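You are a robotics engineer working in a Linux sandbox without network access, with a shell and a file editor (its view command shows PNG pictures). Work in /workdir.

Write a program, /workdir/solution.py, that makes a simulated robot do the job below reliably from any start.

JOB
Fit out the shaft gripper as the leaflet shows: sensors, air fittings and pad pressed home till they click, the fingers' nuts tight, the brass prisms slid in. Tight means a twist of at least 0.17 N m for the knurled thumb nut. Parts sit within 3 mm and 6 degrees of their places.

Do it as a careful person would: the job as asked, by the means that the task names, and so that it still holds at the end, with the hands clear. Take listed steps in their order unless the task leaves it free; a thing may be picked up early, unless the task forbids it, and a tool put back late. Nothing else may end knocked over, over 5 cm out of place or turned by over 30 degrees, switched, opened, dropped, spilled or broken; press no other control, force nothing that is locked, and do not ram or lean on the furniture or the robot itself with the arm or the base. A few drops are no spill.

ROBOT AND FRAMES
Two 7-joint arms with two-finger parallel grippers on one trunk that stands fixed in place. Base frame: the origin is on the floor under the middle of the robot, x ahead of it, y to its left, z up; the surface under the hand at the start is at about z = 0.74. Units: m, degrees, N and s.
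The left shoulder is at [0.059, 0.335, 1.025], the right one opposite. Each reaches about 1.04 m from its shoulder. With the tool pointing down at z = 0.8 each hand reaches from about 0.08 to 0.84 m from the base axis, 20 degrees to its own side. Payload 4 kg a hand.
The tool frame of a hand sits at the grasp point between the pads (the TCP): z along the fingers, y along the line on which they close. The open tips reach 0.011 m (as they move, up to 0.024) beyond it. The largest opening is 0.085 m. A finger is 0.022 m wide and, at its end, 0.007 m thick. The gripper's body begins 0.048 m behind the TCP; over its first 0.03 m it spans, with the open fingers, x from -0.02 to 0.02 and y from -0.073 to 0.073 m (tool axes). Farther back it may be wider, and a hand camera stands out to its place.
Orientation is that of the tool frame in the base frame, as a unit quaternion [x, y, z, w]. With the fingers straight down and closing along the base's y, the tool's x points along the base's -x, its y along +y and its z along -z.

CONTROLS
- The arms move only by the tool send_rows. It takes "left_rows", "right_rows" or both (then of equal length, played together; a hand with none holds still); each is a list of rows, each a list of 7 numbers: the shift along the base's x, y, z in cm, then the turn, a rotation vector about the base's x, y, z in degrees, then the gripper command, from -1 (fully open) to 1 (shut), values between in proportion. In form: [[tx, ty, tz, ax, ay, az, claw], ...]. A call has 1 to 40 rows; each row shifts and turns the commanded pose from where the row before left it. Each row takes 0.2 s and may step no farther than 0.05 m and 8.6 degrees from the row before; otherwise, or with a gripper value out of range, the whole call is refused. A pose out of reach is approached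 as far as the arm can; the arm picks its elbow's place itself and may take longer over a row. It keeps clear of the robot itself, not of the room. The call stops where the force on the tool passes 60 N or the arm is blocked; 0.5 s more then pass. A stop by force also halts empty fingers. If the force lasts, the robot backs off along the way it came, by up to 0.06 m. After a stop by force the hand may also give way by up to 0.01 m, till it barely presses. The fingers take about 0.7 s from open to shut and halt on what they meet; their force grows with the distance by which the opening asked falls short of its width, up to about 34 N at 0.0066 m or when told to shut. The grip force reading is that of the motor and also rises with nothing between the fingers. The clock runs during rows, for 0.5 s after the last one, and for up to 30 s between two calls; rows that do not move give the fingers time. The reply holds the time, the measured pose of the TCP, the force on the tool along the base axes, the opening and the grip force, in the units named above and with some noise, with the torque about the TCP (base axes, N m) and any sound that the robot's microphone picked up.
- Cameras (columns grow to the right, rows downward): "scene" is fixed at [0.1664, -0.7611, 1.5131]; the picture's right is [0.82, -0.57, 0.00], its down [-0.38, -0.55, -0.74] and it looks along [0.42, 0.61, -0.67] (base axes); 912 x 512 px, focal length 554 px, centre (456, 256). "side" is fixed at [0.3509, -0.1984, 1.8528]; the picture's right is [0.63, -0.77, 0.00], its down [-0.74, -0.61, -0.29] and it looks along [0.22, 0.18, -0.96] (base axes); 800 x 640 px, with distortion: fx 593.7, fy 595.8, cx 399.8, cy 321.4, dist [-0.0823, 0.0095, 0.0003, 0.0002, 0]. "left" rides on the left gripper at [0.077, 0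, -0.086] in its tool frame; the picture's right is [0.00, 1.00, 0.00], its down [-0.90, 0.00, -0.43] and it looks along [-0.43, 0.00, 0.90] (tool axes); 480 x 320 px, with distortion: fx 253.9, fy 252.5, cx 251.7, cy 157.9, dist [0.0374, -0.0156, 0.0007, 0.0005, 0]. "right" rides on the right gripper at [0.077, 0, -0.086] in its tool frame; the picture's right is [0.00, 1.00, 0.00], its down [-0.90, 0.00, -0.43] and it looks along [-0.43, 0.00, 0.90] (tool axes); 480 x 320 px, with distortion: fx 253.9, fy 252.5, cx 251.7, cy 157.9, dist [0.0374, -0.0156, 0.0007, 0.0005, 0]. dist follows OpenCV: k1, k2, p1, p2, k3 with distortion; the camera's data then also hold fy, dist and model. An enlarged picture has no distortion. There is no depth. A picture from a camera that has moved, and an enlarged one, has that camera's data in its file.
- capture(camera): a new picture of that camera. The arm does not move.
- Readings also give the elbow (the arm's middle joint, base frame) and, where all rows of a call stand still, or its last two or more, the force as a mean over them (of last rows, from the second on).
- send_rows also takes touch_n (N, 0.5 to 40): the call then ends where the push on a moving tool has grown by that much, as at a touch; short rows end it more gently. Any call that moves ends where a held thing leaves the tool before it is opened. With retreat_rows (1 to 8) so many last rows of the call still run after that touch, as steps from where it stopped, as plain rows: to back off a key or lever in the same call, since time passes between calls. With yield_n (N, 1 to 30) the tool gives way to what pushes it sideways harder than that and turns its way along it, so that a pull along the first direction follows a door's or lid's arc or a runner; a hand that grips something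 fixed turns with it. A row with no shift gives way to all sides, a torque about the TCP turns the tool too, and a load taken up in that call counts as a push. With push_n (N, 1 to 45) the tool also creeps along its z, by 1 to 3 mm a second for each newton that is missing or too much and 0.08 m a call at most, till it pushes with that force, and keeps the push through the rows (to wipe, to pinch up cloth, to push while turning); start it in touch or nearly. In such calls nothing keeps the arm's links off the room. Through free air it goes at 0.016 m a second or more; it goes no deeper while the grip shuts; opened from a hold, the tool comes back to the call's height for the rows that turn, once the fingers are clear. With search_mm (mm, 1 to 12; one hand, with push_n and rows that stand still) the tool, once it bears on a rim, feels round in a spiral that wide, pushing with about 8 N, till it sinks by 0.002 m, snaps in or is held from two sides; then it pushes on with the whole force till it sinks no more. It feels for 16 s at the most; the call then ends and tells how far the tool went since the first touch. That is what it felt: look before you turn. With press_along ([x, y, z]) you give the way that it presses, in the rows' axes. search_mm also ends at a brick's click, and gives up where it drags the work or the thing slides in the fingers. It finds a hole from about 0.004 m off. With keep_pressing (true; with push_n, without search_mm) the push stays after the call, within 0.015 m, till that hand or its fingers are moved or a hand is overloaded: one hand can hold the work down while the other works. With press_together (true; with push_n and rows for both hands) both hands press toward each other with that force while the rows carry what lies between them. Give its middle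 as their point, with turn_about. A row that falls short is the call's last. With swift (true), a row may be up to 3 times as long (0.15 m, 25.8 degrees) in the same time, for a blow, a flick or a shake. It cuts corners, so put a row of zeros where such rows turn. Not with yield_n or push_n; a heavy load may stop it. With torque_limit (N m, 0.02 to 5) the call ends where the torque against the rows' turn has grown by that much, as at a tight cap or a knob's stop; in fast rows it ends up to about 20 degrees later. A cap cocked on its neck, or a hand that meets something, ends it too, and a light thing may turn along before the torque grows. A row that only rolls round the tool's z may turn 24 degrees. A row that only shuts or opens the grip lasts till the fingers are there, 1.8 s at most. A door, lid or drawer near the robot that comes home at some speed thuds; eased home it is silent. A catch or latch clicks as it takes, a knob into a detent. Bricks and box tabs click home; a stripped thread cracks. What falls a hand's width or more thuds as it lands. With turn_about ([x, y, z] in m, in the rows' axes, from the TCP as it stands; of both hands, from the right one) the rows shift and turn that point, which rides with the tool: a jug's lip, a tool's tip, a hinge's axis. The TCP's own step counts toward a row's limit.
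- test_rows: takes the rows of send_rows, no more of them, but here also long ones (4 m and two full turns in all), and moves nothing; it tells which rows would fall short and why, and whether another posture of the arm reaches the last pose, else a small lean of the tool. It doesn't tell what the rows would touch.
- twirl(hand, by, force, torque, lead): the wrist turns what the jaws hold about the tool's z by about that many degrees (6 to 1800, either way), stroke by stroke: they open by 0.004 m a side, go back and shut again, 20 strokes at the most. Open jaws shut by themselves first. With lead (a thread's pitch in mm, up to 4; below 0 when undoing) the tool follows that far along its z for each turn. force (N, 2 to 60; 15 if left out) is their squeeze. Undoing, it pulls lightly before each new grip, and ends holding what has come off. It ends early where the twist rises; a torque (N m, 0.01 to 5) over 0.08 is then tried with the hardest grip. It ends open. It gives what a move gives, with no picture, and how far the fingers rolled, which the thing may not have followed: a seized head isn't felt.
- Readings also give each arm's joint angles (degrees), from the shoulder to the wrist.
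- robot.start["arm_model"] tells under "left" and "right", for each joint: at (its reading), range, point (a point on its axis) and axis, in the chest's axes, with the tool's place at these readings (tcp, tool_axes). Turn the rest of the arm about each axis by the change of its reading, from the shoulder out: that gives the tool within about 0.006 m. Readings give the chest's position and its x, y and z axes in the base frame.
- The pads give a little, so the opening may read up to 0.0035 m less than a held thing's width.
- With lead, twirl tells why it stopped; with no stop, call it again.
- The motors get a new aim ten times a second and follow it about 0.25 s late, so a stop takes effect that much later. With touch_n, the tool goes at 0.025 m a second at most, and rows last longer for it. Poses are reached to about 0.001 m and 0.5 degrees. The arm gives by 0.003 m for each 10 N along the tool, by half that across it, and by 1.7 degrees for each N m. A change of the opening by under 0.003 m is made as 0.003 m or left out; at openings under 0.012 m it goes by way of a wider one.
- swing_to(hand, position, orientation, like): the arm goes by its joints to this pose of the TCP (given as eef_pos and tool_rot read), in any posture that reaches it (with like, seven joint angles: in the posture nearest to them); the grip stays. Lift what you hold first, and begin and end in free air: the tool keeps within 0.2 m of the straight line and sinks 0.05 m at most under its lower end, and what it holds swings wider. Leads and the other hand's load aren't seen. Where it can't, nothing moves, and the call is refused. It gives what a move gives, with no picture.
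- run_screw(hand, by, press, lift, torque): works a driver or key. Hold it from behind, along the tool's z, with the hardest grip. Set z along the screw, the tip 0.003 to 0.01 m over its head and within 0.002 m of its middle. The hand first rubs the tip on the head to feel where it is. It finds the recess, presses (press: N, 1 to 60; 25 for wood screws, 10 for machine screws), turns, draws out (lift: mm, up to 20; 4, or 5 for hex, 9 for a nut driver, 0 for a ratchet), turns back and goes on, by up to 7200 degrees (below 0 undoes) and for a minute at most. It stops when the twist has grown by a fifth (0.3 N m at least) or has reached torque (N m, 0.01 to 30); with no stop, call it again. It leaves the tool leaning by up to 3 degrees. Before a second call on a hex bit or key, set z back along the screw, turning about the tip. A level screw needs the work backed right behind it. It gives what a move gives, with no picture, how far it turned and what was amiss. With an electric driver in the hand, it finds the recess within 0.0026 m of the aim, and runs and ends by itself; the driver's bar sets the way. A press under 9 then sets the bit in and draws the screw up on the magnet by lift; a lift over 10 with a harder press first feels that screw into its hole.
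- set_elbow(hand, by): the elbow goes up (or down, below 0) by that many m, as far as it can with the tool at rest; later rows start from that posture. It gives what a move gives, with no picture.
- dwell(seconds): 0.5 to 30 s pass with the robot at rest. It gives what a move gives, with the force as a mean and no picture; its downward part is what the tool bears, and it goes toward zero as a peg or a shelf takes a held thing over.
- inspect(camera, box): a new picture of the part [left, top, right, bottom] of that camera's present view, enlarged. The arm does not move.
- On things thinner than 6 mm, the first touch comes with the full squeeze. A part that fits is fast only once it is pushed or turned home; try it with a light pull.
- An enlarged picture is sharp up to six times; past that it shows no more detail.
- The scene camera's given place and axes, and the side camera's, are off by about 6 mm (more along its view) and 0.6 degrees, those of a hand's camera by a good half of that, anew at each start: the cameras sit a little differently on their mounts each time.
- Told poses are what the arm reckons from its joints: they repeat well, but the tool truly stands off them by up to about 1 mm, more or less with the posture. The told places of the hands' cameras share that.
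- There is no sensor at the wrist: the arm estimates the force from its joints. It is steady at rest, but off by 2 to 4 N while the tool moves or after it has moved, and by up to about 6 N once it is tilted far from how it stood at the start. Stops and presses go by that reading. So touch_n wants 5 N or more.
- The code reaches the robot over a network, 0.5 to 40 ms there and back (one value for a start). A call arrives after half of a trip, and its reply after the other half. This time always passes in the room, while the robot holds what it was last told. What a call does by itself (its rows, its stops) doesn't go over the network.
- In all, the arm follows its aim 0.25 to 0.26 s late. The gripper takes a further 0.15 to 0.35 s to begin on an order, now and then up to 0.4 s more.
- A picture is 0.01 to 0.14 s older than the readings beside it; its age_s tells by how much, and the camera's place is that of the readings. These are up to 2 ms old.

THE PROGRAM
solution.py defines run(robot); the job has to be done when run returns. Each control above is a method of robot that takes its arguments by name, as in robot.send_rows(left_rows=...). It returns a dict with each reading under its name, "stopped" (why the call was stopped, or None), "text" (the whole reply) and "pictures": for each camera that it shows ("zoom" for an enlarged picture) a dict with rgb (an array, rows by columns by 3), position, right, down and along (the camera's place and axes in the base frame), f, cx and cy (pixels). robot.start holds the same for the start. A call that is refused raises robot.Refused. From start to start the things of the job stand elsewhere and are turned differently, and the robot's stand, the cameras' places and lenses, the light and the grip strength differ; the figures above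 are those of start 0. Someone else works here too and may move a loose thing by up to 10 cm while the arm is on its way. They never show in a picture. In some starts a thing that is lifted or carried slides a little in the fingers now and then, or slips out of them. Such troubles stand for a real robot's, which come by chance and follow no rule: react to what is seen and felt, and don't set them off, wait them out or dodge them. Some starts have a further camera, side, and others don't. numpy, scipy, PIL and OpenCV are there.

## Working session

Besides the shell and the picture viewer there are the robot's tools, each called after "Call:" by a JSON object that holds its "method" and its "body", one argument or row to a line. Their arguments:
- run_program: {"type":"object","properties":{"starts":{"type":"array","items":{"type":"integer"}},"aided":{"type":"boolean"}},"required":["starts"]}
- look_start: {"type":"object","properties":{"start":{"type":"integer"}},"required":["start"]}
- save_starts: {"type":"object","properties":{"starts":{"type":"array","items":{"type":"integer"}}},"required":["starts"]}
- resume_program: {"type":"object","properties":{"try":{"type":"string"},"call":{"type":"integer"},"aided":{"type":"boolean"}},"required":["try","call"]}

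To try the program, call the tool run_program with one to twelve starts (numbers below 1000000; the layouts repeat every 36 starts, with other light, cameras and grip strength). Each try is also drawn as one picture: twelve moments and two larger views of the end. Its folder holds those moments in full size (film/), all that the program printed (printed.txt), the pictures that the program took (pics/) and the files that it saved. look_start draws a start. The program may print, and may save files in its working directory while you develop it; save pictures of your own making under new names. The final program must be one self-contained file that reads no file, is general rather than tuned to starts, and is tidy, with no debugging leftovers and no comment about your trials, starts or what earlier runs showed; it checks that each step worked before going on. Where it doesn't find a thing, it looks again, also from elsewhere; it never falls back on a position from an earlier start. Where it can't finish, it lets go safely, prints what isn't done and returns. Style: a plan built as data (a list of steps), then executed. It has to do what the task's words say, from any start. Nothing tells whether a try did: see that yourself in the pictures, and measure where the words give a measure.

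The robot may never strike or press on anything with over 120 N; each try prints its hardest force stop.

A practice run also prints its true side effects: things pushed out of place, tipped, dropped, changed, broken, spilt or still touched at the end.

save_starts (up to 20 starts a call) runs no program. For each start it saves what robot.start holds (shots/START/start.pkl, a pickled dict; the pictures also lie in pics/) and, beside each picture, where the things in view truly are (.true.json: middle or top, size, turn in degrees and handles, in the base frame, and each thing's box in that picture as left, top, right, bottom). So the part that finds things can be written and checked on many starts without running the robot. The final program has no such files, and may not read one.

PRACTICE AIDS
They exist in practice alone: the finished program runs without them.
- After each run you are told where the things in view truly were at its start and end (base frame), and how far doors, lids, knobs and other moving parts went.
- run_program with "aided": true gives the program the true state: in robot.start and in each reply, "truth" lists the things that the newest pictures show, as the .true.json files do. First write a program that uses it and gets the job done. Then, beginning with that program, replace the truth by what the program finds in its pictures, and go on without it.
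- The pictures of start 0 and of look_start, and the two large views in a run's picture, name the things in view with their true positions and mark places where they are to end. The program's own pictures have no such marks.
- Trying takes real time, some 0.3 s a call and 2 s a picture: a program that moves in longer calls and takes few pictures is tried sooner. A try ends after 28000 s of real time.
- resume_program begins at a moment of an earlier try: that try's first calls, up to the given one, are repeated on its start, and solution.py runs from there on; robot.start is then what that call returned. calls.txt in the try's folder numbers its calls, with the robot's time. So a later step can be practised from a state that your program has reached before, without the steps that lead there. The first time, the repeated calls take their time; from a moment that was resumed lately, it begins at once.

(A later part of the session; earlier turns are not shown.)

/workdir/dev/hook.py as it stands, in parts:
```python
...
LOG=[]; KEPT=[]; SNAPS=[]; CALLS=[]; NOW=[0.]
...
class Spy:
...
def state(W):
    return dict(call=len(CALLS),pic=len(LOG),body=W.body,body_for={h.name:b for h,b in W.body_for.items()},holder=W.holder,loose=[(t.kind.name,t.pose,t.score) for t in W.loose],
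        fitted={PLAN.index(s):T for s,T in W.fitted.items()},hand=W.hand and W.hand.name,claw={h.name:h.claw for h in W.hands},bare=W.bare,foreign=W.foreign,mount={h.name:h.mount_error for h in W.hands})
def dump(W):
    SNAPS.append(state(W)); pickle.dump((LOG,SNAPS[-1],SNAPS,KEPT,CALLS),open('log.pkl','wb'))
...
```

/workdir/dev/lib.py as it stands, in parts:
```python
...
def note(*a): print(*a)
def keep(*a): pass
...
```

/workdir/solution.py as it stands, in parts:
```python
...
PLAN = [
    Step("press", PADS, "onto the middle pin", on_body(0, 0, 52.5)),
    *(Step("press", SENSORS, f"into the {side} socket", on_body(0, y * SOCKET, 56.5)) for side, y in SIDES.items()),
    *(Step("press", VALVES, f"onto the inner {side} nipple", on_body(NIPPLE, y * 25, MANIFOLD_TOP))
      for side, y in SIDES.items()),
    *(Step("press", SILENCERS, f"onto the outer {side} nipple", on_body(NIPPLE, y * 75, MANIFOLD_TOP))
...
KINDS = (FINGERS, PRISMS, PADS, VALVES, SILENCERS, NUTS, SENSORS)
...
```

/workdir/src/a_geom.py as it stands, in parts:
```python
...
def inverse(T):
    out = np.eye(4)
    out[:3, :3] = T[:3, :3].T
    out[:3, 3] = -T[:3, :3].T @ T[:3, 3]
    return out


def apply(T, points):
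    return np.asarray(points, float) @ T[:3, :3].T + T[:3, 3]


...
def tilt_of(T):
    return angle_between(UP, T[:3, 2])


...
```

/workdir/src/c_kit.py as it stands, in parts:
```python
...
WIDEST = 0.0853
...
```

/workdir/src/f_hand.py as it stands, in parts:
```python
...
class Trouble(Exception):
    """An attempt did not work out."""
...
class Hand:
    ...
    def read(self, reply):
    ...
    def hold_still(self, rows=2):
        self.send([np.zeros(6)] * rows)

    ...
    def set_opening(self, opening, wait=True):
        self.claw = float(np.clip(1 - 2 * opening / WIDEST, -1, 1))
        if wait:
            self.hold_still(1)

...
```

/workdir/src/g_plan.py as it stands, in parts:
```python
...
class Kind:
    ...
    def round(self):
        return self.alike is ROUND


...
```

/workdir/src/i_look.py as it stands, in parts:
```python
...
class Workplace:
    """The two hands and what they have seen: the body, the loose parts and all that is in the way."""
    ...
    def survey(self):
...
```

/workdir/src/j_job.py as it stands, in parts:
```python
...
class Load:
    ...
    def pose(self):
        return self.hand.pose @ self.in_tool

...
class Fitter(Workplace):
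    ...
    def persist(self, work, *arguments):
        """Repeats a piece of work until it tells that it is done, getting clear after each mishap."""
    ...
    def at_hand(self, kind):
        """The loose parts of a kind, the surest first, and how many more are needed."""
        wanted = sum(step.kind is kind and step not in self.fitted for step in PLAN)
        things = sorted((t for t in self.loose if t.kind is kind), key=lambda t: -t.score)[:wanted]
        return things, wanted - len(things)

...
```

```bash
cd /workdir && cat src/a_geom.py src/b_shape.py src/c_kit.py src/d_fit.py
```

```text
import itertools
from contextlib import suppress
from dataclasses import dataclass
from functools import cache, cached_property

import cv2
import numpy as np
from scipy.spatial import ConvexHull
from scipy.spatial.transform import Rotation

MM = 0.001
TABLE_Z = 0.74
UP = np.array([0.0, 0.0, 1.0])


# ---------------------------------------------------------------- poses (4 x 4 matrices)

def pose(xyz=(0, 0, 0), rotvec=(0, 0, 0)):
    """A pose from a position in m and a rotation vector in degrees."""
    T = np.eye(4)
    T[:3, :3] = cv2.Rodrigues(np.radians(np.asarray(rotvec, float)))[0]
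    T[:3, 3] = xyz
    return T


def flat(x, y, z, yaw=0.0):
    return pose((x, y, z), (0, 0, yaw))


def inverse(T):
    out = np.eye(4)
    out[:3, :3] = T[:3, :3].T
    out[:3, 3] = -T[:3, :3].T @ T[:3, 3]
    return out


def apply(T, points):
    return np.asarray(points, float) @ T[:3, :3].T + T[:3, 3]


def shifted(T, by):
    out = T.copy()
    out[:3, 3] += by
    return out


def raised(T, dz):
    return shifted(T, (0, 0, dz))


def turned(T, rotvec, about=None):
    """T turned about axes of the base frame that run through a point (its own origin by default)."""
    about = T[:3, 3] if about is None else np.asarray(about)
    return pose(about, rotvec) @ shifted(T, -about)


def turn_between(A, B):
    """The rotation vector, in degrees about the base axes, that takes A to B."""
    return Rotation.from_matrix(B[:3, :3] @ A[:3, :3].T).as_rotvec(degrees=True)


def yaw_of(T):
    return np.degrees(np.arctan2(T[1, 0], T[0, 0]))


def tilt_of(T):
    return angle_between(UP, T[:3, 2])


def wrap(angle):
    return (angle + 180.0) % 360.0 - 180.0


def norm(v):
    return float(np.linalg.norm(v))


def unit(v):
    v = np.asarray(v, float)
    return v / np.maximum(np.linalg.norm(v, axis=-1, keepdims=True), 1e-12)


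def dot(a, b):
    return (a * b).sum(-1)


def angle_between(a, b):
    return np.degrees(np.arctan2(np.linalg.norm(np.cross(a, b), axis=-1), dot(a, b)))


def least_turn(a, b):
    """The rotation vector, in degrees, that takes one direction to another."""
    return unit(np.cross(a, b) + (0, 1e-9, 0)) * angle_between(a, b)


def ramp(value, zero, one):
    return np.clip((value - zero) / (one - zero), 0, 1)


# ---------------------------------------------------------------- shapes made of convex solids

class Solid:
    """A convex solid: its corners, its face planes and its sharp edges."""

    def __init__(self, corners_mm, colour, edges=True):
        self.corners = np.asarray(corners_mm, float) * MM
        self.colour = colour
        hull = ConvexHull(self.corners)
        self.planes = np.unique(np.round(hull.equations, 7), axis=0)
        self.triangles, self.facing = self.corners[hull.simplices], hull.equations[:, :3]
        self.edges = []
        if edges:
            on = np.abs(self.corners @ self.planes[:, :3].T + self.planes[:, 3]) < 1e-6
            for i, j in itertools.combinations(hull.vertices, 2):
                normals = self.planes[on[i] & on[j], :3]
                if len(normals) > 1 and (normals @ normals.T).min() < 0.97:
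                    self.edges.append((self.corners[i], self.corners[j]))

    def skin(self, spacing):
        """Points spread over the surface with their normals, as rows of six numbers."""
        a, b, c = self.triangles.transpose(1, 0, 2)
        area = np.cumsum(np.linalg.norm(np.cross(b - a, c - a), axis=1)) / 2
        which = np.searchsorted(area, np.arange(spacing ** 2 / 2, area[-1], spacing ** 2))
        uv = np.outer(np.arange(1, len(which) + 1), (0.7549, 0.5698)) % 1
        uv = np.where(uv.sum(1, keepdims=True) > 1, 1 - uv, uv)
        return np.c_[a[which] + uv[:, :1] * (b - a)[which] + uv[:, 1:] * (c - a)[which], self.facing[which]]

    def distance(self, points):
        """Below 0 inside; outside, a lower bound of the distance."""
        return (points @ self.planes[:, :3].T + self.planes[:, 3]).max(-1)

    def hides(self, eye, points, grow):
        """Which of the points lie behind the solid, seen from the eye."""
        at_eye = self.planes[:, :3] @ eye + self.planes[:, 3] - grow
        rate = (points - eye) @ self.planes[:, :3].T
        rate[np.abs(rate) < 1e-12] = 1e-12
        cross = -at_eye / rate
        return np.where(rate < 0, cross, 0).max(1) < np.where(rate > 0, cross, 1).min(1)


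def box(x0, x1, y0, y1, z0, z1, colour, edges=True):
    return Solid(list(itertools.product((x0, x1), (y0, y1), (z0, z1))), colour, edges)


def extrusion(profile_xz, y0, y1, colour):
    return Solid([(x, y, z) for x, z in profile_xz for y in (y0, y1)], colour)


def bevelled_post(x, y, half_x, half_y, bevel, z0, z1, colour):
    outline = [(sx * a, sy * b) for sx in (-1, 1) for sy in (-1, 1)
               for a, b in ((half_x, half_y - bevel), (half_x - bevel, half_y))]
    return Solid([(x + a, y + b, z) for a, b in outline for z in (z0, z1)], colour)


class Lathe(Solid):
    """A convex turned solid about a vertical axis, from its (radius, height) profile."""

    def __init__(self, profile_mm, colour, x=0.0, y=0.0, sides=20):
        angles = np.arange(sides) * 2 * np.pi / sides
        super().__init__([(x + r * np.cos(a), y + r * np.sin(a), z) for r, z in profile_mm for a in angles],
                         colour, edges=False)
        self.axis = np.array([x, y]) * MM
        self.profile = np.asarray(profile_mm, float) * MM

    def outline(self, eye):
        """The straight parts of the silhouette, as pairs of end points."""
        to_eye = eye[:2] - self.axis
        for (r0, z0), (r1, z1) in zip(self.profile, self.profile[1:]):
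            cosine = (r0 + (r1 - r0) * (eye[2] - z0) / (z1 - z0)) / max(norm(to_eye), 1e-9)
            if abs(cosine) < 0.98:
                for side in (-1, 1):
                    a = np.arctan2(to_eye[1], to_eye[0]) + side * np.arccos(cosine)
                    way = np.array([np.cos(a), np.sin(a)])
                    yield np.r_[self.axis + r0 * way, z0], np.r_[self.axis + r1 * way, z1]


def along_lines(lines, spacing):
    """Points on straight lines with their directions, as rows of six numbers."""
    rows = [np.zeros((0, 6))]
    for a, b in lines:
        n = max(1, int(round(norm(b - a) / spacing)))
        rows.append(np.c_[a + np.outer((np.arange(n) + 0.5) / n, b - a), np.tile(unit(b - a), (n, 1))])
    return np.vstack(rows)


def along_ring(x, y, z, radius, spacing):
    n = max(8, int(2 * np.pi * radius / spacing))
    a = (np.arange(n) + 0.5) * 2 * np.pi / n
    return np.c_[x + radius * np.cos(a), y + radius * np.sin(a), np.full(n, z), -np.sin(a), np.cos(a), np.zeros(n)]


class Shape:
    """A rigid thing: convex solids, and holes' rims as (x, y, z, radius) in mm."""

    def __init__(self, solids, rims=(), spacing=0.8):
        self.solids, self.rims = solids, np.reshape(rims, (-1, 4)) * MM
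        self.spacing = spacing * MM
        self.corners = np.vstack([s.corners for s in solids])
        self.corners = self.corners[ConvexHull(self.corners).vertices]
        self.middle = (self.corners.min(0) + self.corners.max(0)) / 2
        self.radius = np.linalg.norm(self.corners - self.middle, axis=1).max()
        rings = [(*s.axis, z, r) for s in solids if isinstance(s, Lathe) for r, z in s.profile]
        samples = np.vstack([along_lines([e for s in solids for e in s.edges], self.spacing)]
                            + [along_ring(*ring, self.spacing) for ring in rings])
        self.samples = np.vstack([samples[self._sharp(samples)]]
                                 + [along_ring(*rim, self.spacing) for rim in self.rims])

    @cached_property
    def skin(self):
        """Points on the outer surface with their normals, and the colour at each."""
        patches = [s.skin(3 * self.spacing) for s in self.solids]
        rows = np.vstack(patches)
        colours = np.repeat([s.colour for s in self.solids], [len(p) for p in patches])
        outer = self.distance(rows[:, :3] + 0.2 * MM * rows[:, 3:]) > 0
        return rows[outer], colours[outer]

    def skin_seen_from(self, eye):
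        rows, colours = self.skin
        seen = (unit(eye - rows[:, :3]) * rows[:, 3:]).sum(1) > 0.2
        seen[seen] = ~self.hides(eye, rows[seen, :3], -0.06 * MM)
        return rows[seen], colours[seen]

    def _sharp(self, samples):
        """Drops the seams at which two solids join flush."""
        u = unit(np.cross(samples[:, 3:], (0.31, 0.57, 0.76)))
        v = np.cross(samples[:, 3:], u)
        a = np.arange(24) * np.pi / 12
        around = samples[:, None, :3] + 0.15 * MM * (u[:, None] * np.cos(a)[:, None] + v[:, None] * np.sin(a)[:, None])
        share = (self.distance(around) < 1e-7).mean(1)
        return (np.abs(share - 0.5) > 0.02) & (share < 0.95)

    def distance(self, points):
        return np.min([s.distance(points) for s in self.solids], axis=0)

    def depth_of(self, points):
        """How deep the deepest of some points is inside, leaving out those in a hole."""
        for x, y, _, radius in self.rims:
            points = points[(np.hypot(points[:, 0] - x, points[:, 1] - y) > radius + MM) | (self.distance(points) > 0)]
        return -self.distance(points).min(initial=1.0)

    def hides(self, eye, points, grow):
        hidden = np.zeros(len(points), bool)
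        rays = unit(points - eye)
        near = np.linalg.norm(np.cross(rays, self.middle - eye), axis=1) < self.radius + max(grow, 0) + MM
        for s in self.solids if near.any() else ():
            test = np.flatnonzero(near & ~hidden)
            hidden[test] = s.hides(eye, points[test], grow)
        return hidden

    def edges_seen_from(self, eye, thin=1):
        lines = [line for s in self.solids if isinstance(s, Lathe) for line in s.outline(eye)]
        samples = np.vstack([self.samples, along_lines(lines, self.spacing)])[::thin]
        return samples[~self.hides(eye, samples[:, :3], -0.06 * MM)]


# ---------------------------------------------------------------- the kit and the robot's jaws (mm)

# The body's frame: origin on the bench under the middle pin, x away from the air nipples, y along the slides.
ROW, STUD, DOWEL, SOCKET, NIPPLE = 36.0, 93.0, 67.0, 62.0, -82.0
DECK_TOP, SLIDE_TOP, MANIFOLD_TOP = 51.0, 60.0, 30.0
CORNERS = [(1, 1), (1, -1), (-1, 1), (-1, -1)]


def make_body():
    solids = [box(-99.2, 61.8, -125.5, 125.5, 0, 11.7, "metal"),
              box(-95.4, -68.6, -99.4, 99.4, 11.7, MANIFOLD_TOP, "metal"),
              box(-57.7, 57.7, -118.5, 118.5, 11.7, DECK_TOP, "black"),
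              Lathe([(4.8, DECK_TOP), (4.8, 64.8), (3.8, 65.9)], "metal", sides=12)]
    for side in (-1, 1):
        solids.append(bevelled_post(0, side * SOCKET, 11.6, 11.6, 1.2, DECK_TOP, 74.5, "black"))
        solids += [Lathe([(3.9, MANIFOLD_TOP), (3.9, 41), (2.8, 42.1)], "brass", NIPPLE, side * y, 12)
                   for y in (25, 75)]
    for sx, sy in CORNERS:
        solids += [box(sx * 20.4, sx * 51.55, sy * 30.35, sy * 111.6, DECK_TOP, SLIDE_TOP, "metal"),
                   Lathe([(3, SLIDE_TOP), (3, 81), (1.8, 82)], "metal", sx * ROW, sy * STUD, 12),
                   Lathe([(2.95, SLIDE_TOP), (2.95, 68.3), (1.9, 69.4)], "metal", sx * ROW, sy * DOWEL, 12)]
    return Shape(solids, [(0, side * SOCKET, 74.5, 7.05) for side in (-1, 1)], spacing=2.0)


def make_finger():
    solids = [box(-38.75, 38.75, -14.8, 14.8, 0, 12.1, "metal"),
              box(18.8, 38.75, -14.8, 14.8, 12.1, 36.2, "metal"),
              extrusion([(18.8, 36.2), (28.8, 36.2), (28.8, 72), (25.1, 72), (18.8, 62.2)], -14.8, 14.8, "metal")]
    for side in (-1, 1):
        solids += [box(28.8, 38.75, side * 9.4, side * 14.8, 36.2, 72, "metal"),
                   box(35.05, 38.75, side * 4.4, side * 9.4, 36.2, 72, "metal")]
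    return Shape(solids, [(-22, 0, 12.1, 3.35), (3.9, 0, 12.1, 3.35)], spacing=1.2)


def make_prism():
    def tapered(xs, half, xs_end):
        return Solid([(x, s * half, z) for x in xs for s in (-1, 1) for z in (2.5, 33.5)]
                     + [(x, s * (half - 1.2), z) for x in xs_end for s in (-1, 1) for z in (0, 36)], "brass")

    return Shape([extrusion([(-2.1, 0), (12.3, 0), (12.3, 4.5), (4.35, 18), (-2.1, 18)], -14.8, 14.8, "brass"),
                  extrusion([(-2.1, 36), (12.3, 36), (12.3, 31.5), (4.35, 18), (-2.1, 18)], -14.8, 14.8, "brass"),
                  tapered((-12.2, -6.8), 9, (-11, -8)), tapered((-8, -2.1), 4, (-8, -2.1))])


def make_jaw():
    """One pad of the robot's gripper: origin at the tip of its face, y outward."""
    outline = ((11, -37.5), (11, -3.4), (10, -1), (7.6, 0))
    return Shape([Solid([(s * x, y, z) for s in (-1, 1) for y in (0, 6.6) for x, z in outline], "black")], spacing=1.5)


BODY = make_body()
FINGER = make_finger()
PRISM = make_prism()
PAD = Shape([Lathe([(12, 0), (12, 29)], "red"), Lathe([(9, 29), (9, 41), (6, 44)], "red")])
SENSOR = Shape([Lathe([(5.2, 0), (6, 0.8), (6, 44.8)], "steel"), Lathe([(6, 44.8), (6, 53.3), (5.3, 54)], "orange")],
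               [(0, 0, 44.8, 6)])
VALVE = Shape([Lathe([(9.5, 0), (9.5, 25)], "blue"), Lathe([(5.7, 25), (5.7, 36)], "steel")])
SILENCER = Shape([Lathe([(9.5, 0), (9.5, 15.1)], "black"), Lathe([(8.5, 15.1), (8.5, 38), (6.5, 41)], "brown")])
NUT = Shape([Lathe([(6.8, 0), (6.8, 13)], "black"), Lathe([(12.3, 13), (12.3, 24)], "black")], [(0, 0, 24, 4.05)])
HOLDER = Shape([bevelled_post(0, 0, 54, 24, 3.5, 0, 23.5, "wood")], [(s * 28, 0, 23.5, 7.5) for s in (-1, 1)], 1.5)
JAW = make_jaw()
JAW_WITH_LINKS = Shape(JAW.solids + [
    box(-7.5, 7.5, 6.6, 13.2, -40, -6, "black", False),
    Solid([(s * x, y, z) for s in (-1, 1)
           for x, y, z in ((13.5, 1, -38), (13.5, 14, -37), (13.5, 31, -46), (20, 1, -62), (20, 38, -62),
                           (20, -8, -100), (20, 50, -100))], "black", False)], spacing=5.0)
PALM = Shape([Solid([(a * x, b * y, z) for a, b in CORNERS for x, y, z in ((20, 22, -48), (30, 43, -80), (38, 43, -100))],
                    "black"),
              Lathe([(46, -340), (46, -130), (38, -100)], "black", sides=12),
              box(-56, -34, -18, 18, -121, -85, "black"), box(38, 99, -15, 15, -118, -82, "black"),
              box(38, 78, -46, 46, -170, -130, "black")], spacing=5.0)

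CAMERA_MOUNT = pose((0.077, 0, -0.086), (0, -25.5, 0)) @ flat(0, 0, 0, 90)
WIDEST = 0.0853


def tip_depth(opening):
    """How far the jaws' tips reach beyond the TCP."""
    return np.sqrt(0.0575 ** 2 - (opening / 2 - 0.0057) ** 2) - 0.0327


def jaw_poses(opening):
    return [flat(0, 0, 0, yaw) @ pose((0, opening / 2 + 0.1 * MM, tip_depth(opening))) for yaw in (0, 180)]


def outside(shape):
    return np.vstack([shape.corners, shape.samples[:, :3], shape.skin[0][:, :3]])


@cache
def palm_outline():
    return outside(PALM)


@cache
def jaws_outline(opening):
    jaw = np.vstack([outside(JAW)[::2], outside(JAW_WITH_LINKS)] + [s.skin(0.005)[:, :3] for s in JAW_WITH_LINKS.solids])
    return np.vstack([apply(T, jaw[jaw[:, 2] > -0.08]) for T in jaw_poses(opening)])


def hand_outline(opening):
    """Points on the whole hand, in the tool's frame."""
    return np.vstack([palm_outline(), jaws_outline(round(opening, 3))])


# ---------------------------------------------------------------- pictures, and shapes fitted to their edges

class View:
    """An undistorted picture of a hand's camera, with the tool's pose and the jaws' opening at that time."""

    def __init__(self, picture, tool, camera_in_tool, opening):
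        self.rgb = np.asarray(picture["rgb"], np.float32)
        self.f = float(picture["f"])
        self.centre = np.array([picture["cx"], picture["cy"]]) - 0.5
        self.tool, self.opening = tool, opening
        self.camera = tool @ camera_in_tool
        self.eye = self.camera[:3, 3]
        self.covers = [(JAW_WITH_LINKS, tool @ jaw) for jaw in jaw_poses(opening)]
        self.maps = None
        self._blurred = {}

    def lighten(self):
        """Drops what can be worked out again."""
        self.rgb, self.maps, self._blurred = np.uint8(self.rgb), None, {}

    def pixels(self, in_camera):
        return self.f * in_camera[..., :2] / np.maximum(in_camera[..., 2:], 0.01) + self.centre

    def project(self, points):
        return self.pixels(apply(inverse(self.camera), points))

    def inside(self, pixels, border=2.0):
        return ((pixels > border) & (pixels < np.array(self.rgb.shape[1::-1]) - 1 - border)).all(-1)

    def on_level(self, pixels, z):
        rays = np.c_[(np.atleast_2d(pixels) - self.centre) / self.f, np.ones(len(np.atleast_2d(pixels)))]
        rays = rays @ self.camera[:3, :3].T
        return self.eye + rays * ((z - self.eye[2]) / np.minimum(rays[:, 2:], -0.05))

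    def colours(self, pixels, blur=0.6):
        if blur not in self._blurred:
            self._blurred[blur] = cv2.GaussianBlur(self.rgb, (0, 0), blur)
        return lookup(self._blurred[blur], pixels)

    def covered(self, covers=()):
        """The pixels that the jaws and the given things take up."""
        mask = np.zeros(self.rgb.shape[:2], np.uint8)
        for shape, T in self.covers + list(covers):
            for solid in shape.solids:
                outline = cv2.convexHull(np.round(self.project(apply(T, solid.corners))).astype(np.int32))
                cv2.fillConvexPoly(mask, outline, 1)
        return cv2.dilate(mask, np.ones((5, 5))) > 0

    def unhidden(self, points, covers=()):
        """Which points of the base frame are in the picture and not behind the jaws or the given things."""
        free = self.inside(self.project(points))
        for shape, T in list(self.covers) + list(covers):
            to_shape = inverse(T)
            test = np.flatnonzero(free)
            free[test] = ~shape.hides(apply(to_shape, self.eye), apply(to_shape, points[test]), 0.7 * MM)
        return free


def lookup(image, pixels):
    """The picture's values at fractional pixels, an array of any shape with 2 as its last size."""
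    flat_pixels = pixels.reshape(-1, 2).astype(np.float32)
    count = len(flat_pixels)
    grid = np.zeros(((count // 1024 + 1) * 1024, 2), np.float32)
    grid[:count] = flat_pixels
    values = cv2.remap(image, grid.reshape(-1, 1024, 2), None, cv2.INTER_LINEAR, borderMode=cv2.BORDER_REPLICATE)
    return values.reshape(-1, *image.shape[2:])[:count].reshape(pixels.shape[:-1] + image.shape[2:])


class Matches:
    """For the visible edges of a shape, the nearest clear edges of a picture."""

    def __init__(self, view, shape, in_camera, reach, covers=()):
        samples = shape.edges_seen_from(inverse(in_camera)[:3, 3])
        in_sight = view.unhidden(apply(view.camera @ in_camera, samples[:, :3]), covers)
        samples, self.in_sight = samples[in_sight], in_sight.sum() / max(len(in_sight), 1)
        self.view, self.points = view, samples[:, :3]
        self.scale = view.f * MM / max(apply(in_camera, shape.middle)[2], 0.05)
        at = view.pixels(apply(in_camera, self.points))
        run = view.pixels(apply(in_camera, self.points + 0.1 * MM * samples[:, 3:])) - at
        self.length = np.linalg.norm(run, axis=1) * shape.spacing / (0.1 * MM)
        tangent = unit(run)
        self.normal = tangent[:, ::-1] * (1, -1)
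        self.reach = float(np.clip(reach * self.scale, 2.0, 60.0))
        steps = np.arange(-int(self.reach) - 2, int(self.reach) + 3)
        line = at[:, None] + steps[:, None] * self.normal[:, None]
        colour = sum(view.colours(line + s * tangent[:, None]) for s in (-1.5, 0, 1.5)) / 3
        slope = np.linalg.norm(colour[:, 2:] - colour[:, :-2], axis=-1)
        contrast = slope / (colour[:, 1:-1].mean(-1) + 60)
        peak = (slope[:, 1:-1] >= slope[:, :-2]) & (slope[:, 1:-1] > slope[:, 2:])
        clear = np.clip((contrast[:, 1:-1] - 0.04) / 0.16, 0, 1) * peak
        merit = (clear + 0.3 * contrast[:, 1:-1] * peak) * np.exp(-(steps[2:-2] / self.reach) ** 2)
        k, rows = merit.argmax(1), np.arange(len(at))
        before, top, after = slope[rows, k], slope[rows, k + 1], slope[rows, k + 2]
        fraction = np.clip(0.5 * (after - before) / np.maximum(2 * top - before - after, 1e-6), -0.5, 0.5)
        self.offset = steps[2:-2][k] + fraction
        self.target = at + self.offset[:, None] * self.normal
        self.clear = clear[rows, k]

    def residuals(self, in_camera):
        return ((self.view.pixels(apply(in_camera, self.points)) - self.target) * self.normal).sum(1)

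    def weights(self, residuals, tight):
        spread = max(0.6, self.reach * tight)
        return self.clear * np.minimum(self.length / 8, 1) / (spread ** 2 + residuals ** 2)

    def support(self):
        """The share of the visible edges, by length, that the picture bears out."""
        near = np.exp(-(self.offset / max(1.2, 0.3 * self.scale)) ** 2)
        return float((np.minimum(3 * self.clear, 1) * near) @ self.length / max(self.length.sum(), 1.0))


def support_of(matches):
    return float(np.average([m.support() for m in matches], weights=[m.in_sight + 0.01 for m in matches]))


def fit_edges(sightings, poses_of, sigma, reaches, start=None):
    """Finds the numbers x that lay shapes on the pictures' edges.

    sightings lists (view, shape, things that may hide it); poses_of(x) gives each shape's pose in its camera;
    sigma is how far each number may stray from 0; reaches (mm) is how far each round looks for an edge.
    """
    sigma = np.asarray(sigma, float)
    x = np.zeros(len(sigma)) if start is None else np.array(start, float)
    for reach in reaches:
        matches = [Matches(view, shape, T, reach, covers) for (view, shape, covers), T in zip(sightings, poses_of(x))]

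        def residuals(at):
            return np.concatenate([m.residuals(T) for m, T in zip(matches, poses_of(at))])

        r = residuals(x)
        J = np.stack([(residuals(x + d) - r) / 1e-3 for d in np.diag(sigma * 1e-3)], axis=1)
        cuts = np.cumsum([len(m.points) for m in matches])[:-1]
        step = np.zeros(len(x))
        for tight in (1.0, 0.5, 0.25, 0.15, 0.15):
            w = np.concatenate([m.weights(e, tight) for m, e in zip(matches, np.split(r + J @ step, cuts))])
            step = -np.linalg.solve(J.T @ (J * w[:, None]) + np.eye(len(x)), J.T @ (w * r) + x / sigma)
        x = x + step * sigma
    return x, [Matches(view, shape, T, reaches[-1], covers) for (view, shape, covers), T in zip(sightings, poses_of(x))]
```

```bash
cd /workdir && cat > dev/full.py <<'EOF'
_search=Workplace.search
def search(self,kind,near):
    p=len(LOG); keep('search',p,kind.name,near,state(self))
    r=_search(self,kind,near)
    note('SEARCH',kind.name,r,'pics',p,len(LOG),*((np.round(apply(inverse(self.body),self.loose[-1].middle),3),round(tilt_of(self.loose[-1].pose)),round(self.loose[-1].score,2)) if r else ()))
    return r
Workplace.search=search
def run(robot):
    W=Fitter(Spy(robot)); to_do=list(PLAN)
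    try:
        if W.persist(W.survey):
            dump(W); note('FOUND',[sum(t.kind is k for t in W.loose) for k in KINDS])
            while to_do and W.persist(W.advance,to_do[0]): to_do.pop(0); dump(W)
        W.persist(W.stand_clear)
    except Exception: traceback.print_exc(file=sys.stdout)
    note('FAILED' if to_do else 'ALLDONE',len(to_do))
    dump(W); print(' '*3000)
EOF
cat > dev/drop.py <<'EOF'
RNG=np.random.default_rng()
DROP={'armed':False,'rows':(4,10)}
_travel=Workplace.travel
def travel(self,hand,goal,load=(),descend=True):
    if len(load) and DROP['armed']:
        DROP['armed']=False
        def play(steps):
            k=int(min(RNG.integers(*DROP['rows']),len(steps)-2))-1
            op=1-2*(hand.opening+.012)/WIDEST
            rows=[[float(v) for v in (*(np.array(s[:3])*100),*s[3:],1.0 if i<k else op)] for i,s in enumerate(steps[:k+3])]
            hand.read(hand.robot.send_rows(**{hand.name+'_rows':rows})); hand.hold_still(2); hand.set_opening(0)
            note('DROPPED row',k,np.round(apply(inverse(self.body),hand.pose[:3,3]),3))
            raise Trouble('dropped')
        hand.play=play
        try: return _travel(self,hand,goal,load,descend)
        finally: del hand.play
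    return _travel(self,hand,goal,load,descend)
Workplace.travel=travel
Fitter.tighten=lambda s,st:None
ORDER=(0,1,3,5,7,11,15)
def run(robot):
    W=Fitter(Spy(robot))
    try:
        W.survey(); dump(W)
        note('FOUND',[sum(t.kind is k for t in W.loose) for k in KINDS])
        for i in ORDER:
            DROP['armed']=True
            ok=W.persist(W.advance,PLAN[i]); dump(W)
            note('STEPDONE' if ok else 'FAILED',i,'fallen left',[t.kind.name for t in W.loose if t.fallen],'missing',W.at_hand(PLAN[i].kind)[1])
            if not ok and i==7: break
    except Exception: traceback.print_exc(file=sys.stdout)
    dump(W); print(' '*3000)
ATTEMPTS=8
EOF
python build.py full
```

```text
2068 lines
```

```bash
cd /workdir && python build.py full drop
```

```text
2101 lines
```

Call:
{"method": "run_program", "body": {
  "starts": [21,22,23,24]
}}

```text
start 21: the program ran to its end; ended at 778 s after 504 calls; force stops 0; side effects: none; picture: runs/019_start21/film.png
truly, at the start (base frame, m): gripper finger middle [0.532, 0.345, 0.776], turned 35.0 degrees; prism insert middle [0.481, -0.087, 0.758], turned -12.0 degrees; gripper finger middle [0.465, 0.168, 0.776], turned 111.0 degrees; prism insert middle [0.394, -0.179, 0.758], turned -39.0 degrees; gripper finger middle [0.459, -0.013, 0.776], turned -150.0 degrees; prism insert middle [0.696, -0.285, 0.758], turned 103.0 degrees; gripper finger middle [0.509, 0.538, 0.776], turned 108.0 degrees; prism insert middle [0.396, -0.347, 0.758], turned 29.0 degrees; knurled thumb nut middle [0.744, 0.188, 0.752], turned 114.0 degrees; knurled thumb nut middle [0.373, 0.226, 0.752], turned -116.0 degrees; knurled thumb nut middle [0.769, 0.434, 0.752], turned -59.0 degrees;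 knurled thumb nut middle [0.674, 0.302, 0.752], turned -9.0 degrees; proximity sensor middle [0.557, -0.144, 0.775], turned -57.0 degrees; throttle valve middle [0.479, 0.084, 0.758], turned -52.0 degrees; air silencer middle [0.674, -0.202, 0.76], turned -123.0 degrees; proximity sensor middle [0.587, -0.191, 0.775], turned -57.0 degrees
truly, at the end (base frame, m): gripper finger middle [0.532, 0.345, 0.776], turned 35.0 degrees; prism insert middle [0.667, 0.099, 0.854], turned -90.0 degrees; gripper finger middle [0.465, 0.168, 0.776], turned 111.0 degrees; prism insert middle [0.399, -0.039, 0.758], turned 1.0 degrees; gripper finger middle [0.667, 0.141, 0.836], turned -90.0 degrees; prism insert middle [0.696, -0.285, 0.758], turned 103.0 degrees; gripper finger middle [0.509, 0.538, 0.776], turned 108.0 degrees; prism insert middle [0.396, -0.347, 0.758], turned 29.0 degrees; knurled thumb nut middle [0.45, 0.05, 0.752], turned 99.0 degrees; knurled thumb nut middle [0.373, 0.226, 0.752], turned -116.0 degrees; knurled thumb nut middle [0.769, 0.434, 0.752], turned -59.0 degrees; knurled thumb nut middle [0.667, 0.163, 0.83], turned -99.0 degrees; proximity sensor middle [0.631, 0.132, 0.823], turned 74.0 degrees; throttle valve middle [0.549, 0.095, 0.788], turned -40.0 degrees; air silencer middle [0.631, -0.08, 0.76], turned -135.0 degrees; proximity sensor middle [0.587, -0.191, 0.775], turned -57.0 degrees

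start 22: the program ran to its end; ended at 652 s after 477 calls; force stops 0; side effects: none; picture: runs/019_start22/film.png
truly, at the start (base frame, m): gripper finger middle [0.855, 0.188, 0.776], turned -77.0 degrees; prism insert middle [0.55, -0.422, 0.758], turned -95.0 degrees; gripper finger middle [0.589, 0.068, 0.776], turned 93.0 degrees; prism insert middle [0.494, -0.236, 0.758], turned 124.0 degrees; gripper finger middle [0.615, 0.23, 0.776], turned 156.0 degrees; prism insert middle [0.618, -0.321, 0.758], turned 99.0 degrees; gripper finger middle [0.42, 0.179, 0.776], turned -134.0 degrees; prism insert middle [0.555, -0.328, 0.758], turned -58.0 degrees; knurled thumb nut middle [0.632, 0.354, 0.752], turned 14.0 degrees; knurled thumb nut middle [0.381, 0.067, 0.752], turned 9.0 degrees; knurled thumb nut middle [0.745, 0.084, 0.752], turned 114.0 degrees; knurled thumb nut middle [0.696, 0.112, 0.752], turned -87.0 degrees; proximity sensor middle [0.704, -0.385, 0.775], turned -96.0 degrees; throttle valve middle [0.409, -0.587, 0.758], turned -100.0 degrees; air silencer middle [0.512, -0.47, 0.76], turned -80.0 degrees; proximity sensor middle [0.698, -0.441, 0.775], turned -96.0 degrees
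truly, at the end (base frame, m): gripper finger middle [0.855, 0.188, 0.776], turned -77.0 degrees; prism insert middle [0.55, -0.422, 0.758], turned -95.0 degrees; gripper finger middle [0.589, 0.068, 0.776], turned 93.0 degrees; prism insert middle [0.666, -0.101, 0.854], turned -91.0 degrees; gripper finger middle [0.615, 0.23, 0.776], turned 156.0 degrees; prism insert middle [0.618, -0.321, 0.758], turned 99.0 degrees; gripper finger middle [0.667, -0.059, 0.836], turned -91.0 degrees; prism insert middle [0.555, -0.328, 0.758], turned -58.0 degrees; knurled thumb nut middle [0.632, 0.354, 0.752], turned 14.0 degrees; knurled thumb nut middle [0.667, -0.037, 0.83], turned -80.0 degrees; knurled thumb nut middle [0.745, 0.084, 0.752], turned 114.0 degrees; knurled thumb nut middle [0.696, 0.112, 0.752], turned -87.0 degrees; proximity sensor middle [0.446, -0.026, 0.767], turned 81.0 degrees; throttle valve middle [0.409, -0.587, 0.758], turned -100.0 degrees; air silencer middle [0.549, -0.055, 0.791], turned 124.0 degrees; proximity sensor middle [0.631, -0.068, 0.823], turned -59.0 degrees

start 23: the program ran to its end; ended at 831 s after 562 calls; force stops 0; side effects: none; picture: runs/019_start23/film.png
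truly, at the start (base frame, m): gripper finger middle [0.615, 0.249, 0.776], turned 148.0 degrees; prism insert middle [0.314, -0.072, 0.758], turned -178.0 degrees; gripper finger middle [0.402, 0.385, 0.776], turned -155.0 degrees; prism insert middle [0.542, -0.168, 0.758], turned -43.0 degrees; gripper finger middle [0.462, 0.085, 0.776], turned 164.0 degrees; prism insert middle [0.719, -0.273, 0.758], turned -150.0 degrees; gripper finger middle [0.569, 0.352, 0.776], turned -133.0 degrees; prism insert middle [0.616, -0.22, 0.758], turned -92.0 degrees; knurled thumb nut middle [0.669, 0.329, 0.752], turned -78.0 degrees; knurled thumb nut middle [0.485, 0.435, 0.752], turned 19.0 degrees; knurled thumb nut middle [0.776, 0.179, 0.752], turned -55.0 degrees; knurled thumb nut middle [0.7, 0.428, 0.752], turned 75.0 degrees; proximity sensor middle [0.754, -0.13, 0.775], turned -91.0 degrees; throttle valve middle [0.627, -0.35, 0.758], turned -94.0 degrees; air silencer middle [0.446, -0.115, 0.76], turned -179.0 degrees; proximity sensor middle [0.752, -0.186, 0.775], turned -91.0 degrees
truly, at the end (base frame, m): gripper finger middle [0.615, 0.249, 0.776], turned 148.0 degrees; prism insert middle [0.314, -0.072, 0.758], turned -178.0 degrees; gripper finger middle [0.402, 0.385, 0.776], turned -155.0 degrees; prism insert middle [0.667, 0.099, 0.854], turned -91.0 degrees; gripper finger middle [0.462, 0.085, 0.776], turned 163.0 degrees; prism insert middle [0.719, -0.273, 0.758], turned -150.0 degrees; gripper finger middle [0.667, 0.141, 0.836], turned -90.0 degrees; prism insert middle [0.616, -0.22, 0.758], turned -92.0 degrees; knurled thumb nut middle [0.667, 0.163, 0.83], turned -37.0 degrees; knurled thumb nut middle [0.641, 0.231, 0.764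], turned 151.0 degrees; knurled thumb nut middle [0.776, 0.179, 0.752], turned -55.0 degrees; knurled thumb nut middle [0.7, 0.428, 0.752], turned 75.0 degrees; proximity sensor middle [0.753, -0.13, 0.775], turned -92.0 degrees; throttle valve middle [0.549, 0.095, 0.788], turned -34.0 degrees; air silencer middle [0.549, 0.145, 0.791], turned 50.0 degrees; proximity sensor middle [0.631, 0.132, 0.823], turned -115.0 degrees

start 24: the program ran to its end; ended at 652 s after 458 calls; force stops 0; side effects: none; picture: runs/019_start24/film.png
truly, at the start (base frame, m): gripper finger middle [0.542, 0.176, 0.776], turned -166.0 degrees; prism insert middle [0.505, -0.325, 0.758], turned 115.0 degrees; gripper finger middle [0.355, 0.302, 0.776], turned 164.0 degrees; prism insert middle [0.406, -0.335, 0.758], turned -168.0 degrees; gripper finger middle [0.646, 0.179, 0.776], turned -147.0 degrees; prism insert middle [0.579, -0.337, 0.758], turned 87.0 degrees; gripper finger middle [0.531, 0.263, 0.776], turned -174.0 degrees; prism insert middle [0.63, -0.209, 0.758], turned 152.0 degrees; knurled thumb nut middle [0.519, 0.417, 0.752], turned 105.0 degrees; knurled thumb nut middle [0.699, 0.331, 0.752], turned 83.0 degrees; knurled thumb nut middle [0.846, 0.353, 0.752], turned -148.0 degrees; knurled thumb nut middle [0.722, 0.145, 0.752], turned -44.0 degrees; proximity sensor middle [0.643, -0.271, 0.775], turned -93.0 degrees; throttle valve middle [0.623, -0.414, 0.758], turned 126.0 degrees; air silencer middle [0.455, -0.486, 0.76], turned -40.0 degrees; proximity sensor middle [0.64, -0.327, 0.775], turned -93.0 degrees
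truly, at the end (base frame, m): gripper finger middle [0.667, 0.041, 0.836], turned -89.0 degrees; prism insert middle [0.562, -0.386, 0.758], turned 116.0 degrees; gripper finger middle [0.355, 0.302, 0.776], turned 164.0 degrees; prism insert middle [0.406, -0.335, 0.758], turned -168.0 degrees; gripper finger middle [0.445, 0.101, 0.776], turned -180.0 degrees; prism insert middle [0.579, -0.337, 0.758], turned 87.0 degrees; gripper finger middle [0.531, 0.263, 0.776], turned -174.0 degrees; prism insert middle [0.668, 0.0, 0.854], turned -90.0 degrees; knurled thumb nut middle [0.519, 0.417, 0.752], turned 105.0 degrees; knurled thumb nut middle [0.446, 0.01, 0.752], turned -55.0 degrees; knurled thumb nut middle [0.846, 0.353, 0.752], turned -148.0 degrees; knurled thumb nut middle [0.667, 0.063, 0.83], turned -119.0 degrees; proximity sensor middle [0.643, -0.271, 0.775], turned -93.0 degrees; throttle valve middle [0.549, -0.005, 0.788], turned -143.0 degrees; air silencer middle [0.549, 0.045, 0.791], turned 39.0 degrees; proximity sensor middle [0.631, 0.032, 0.823], turned -49.0 degrees
```

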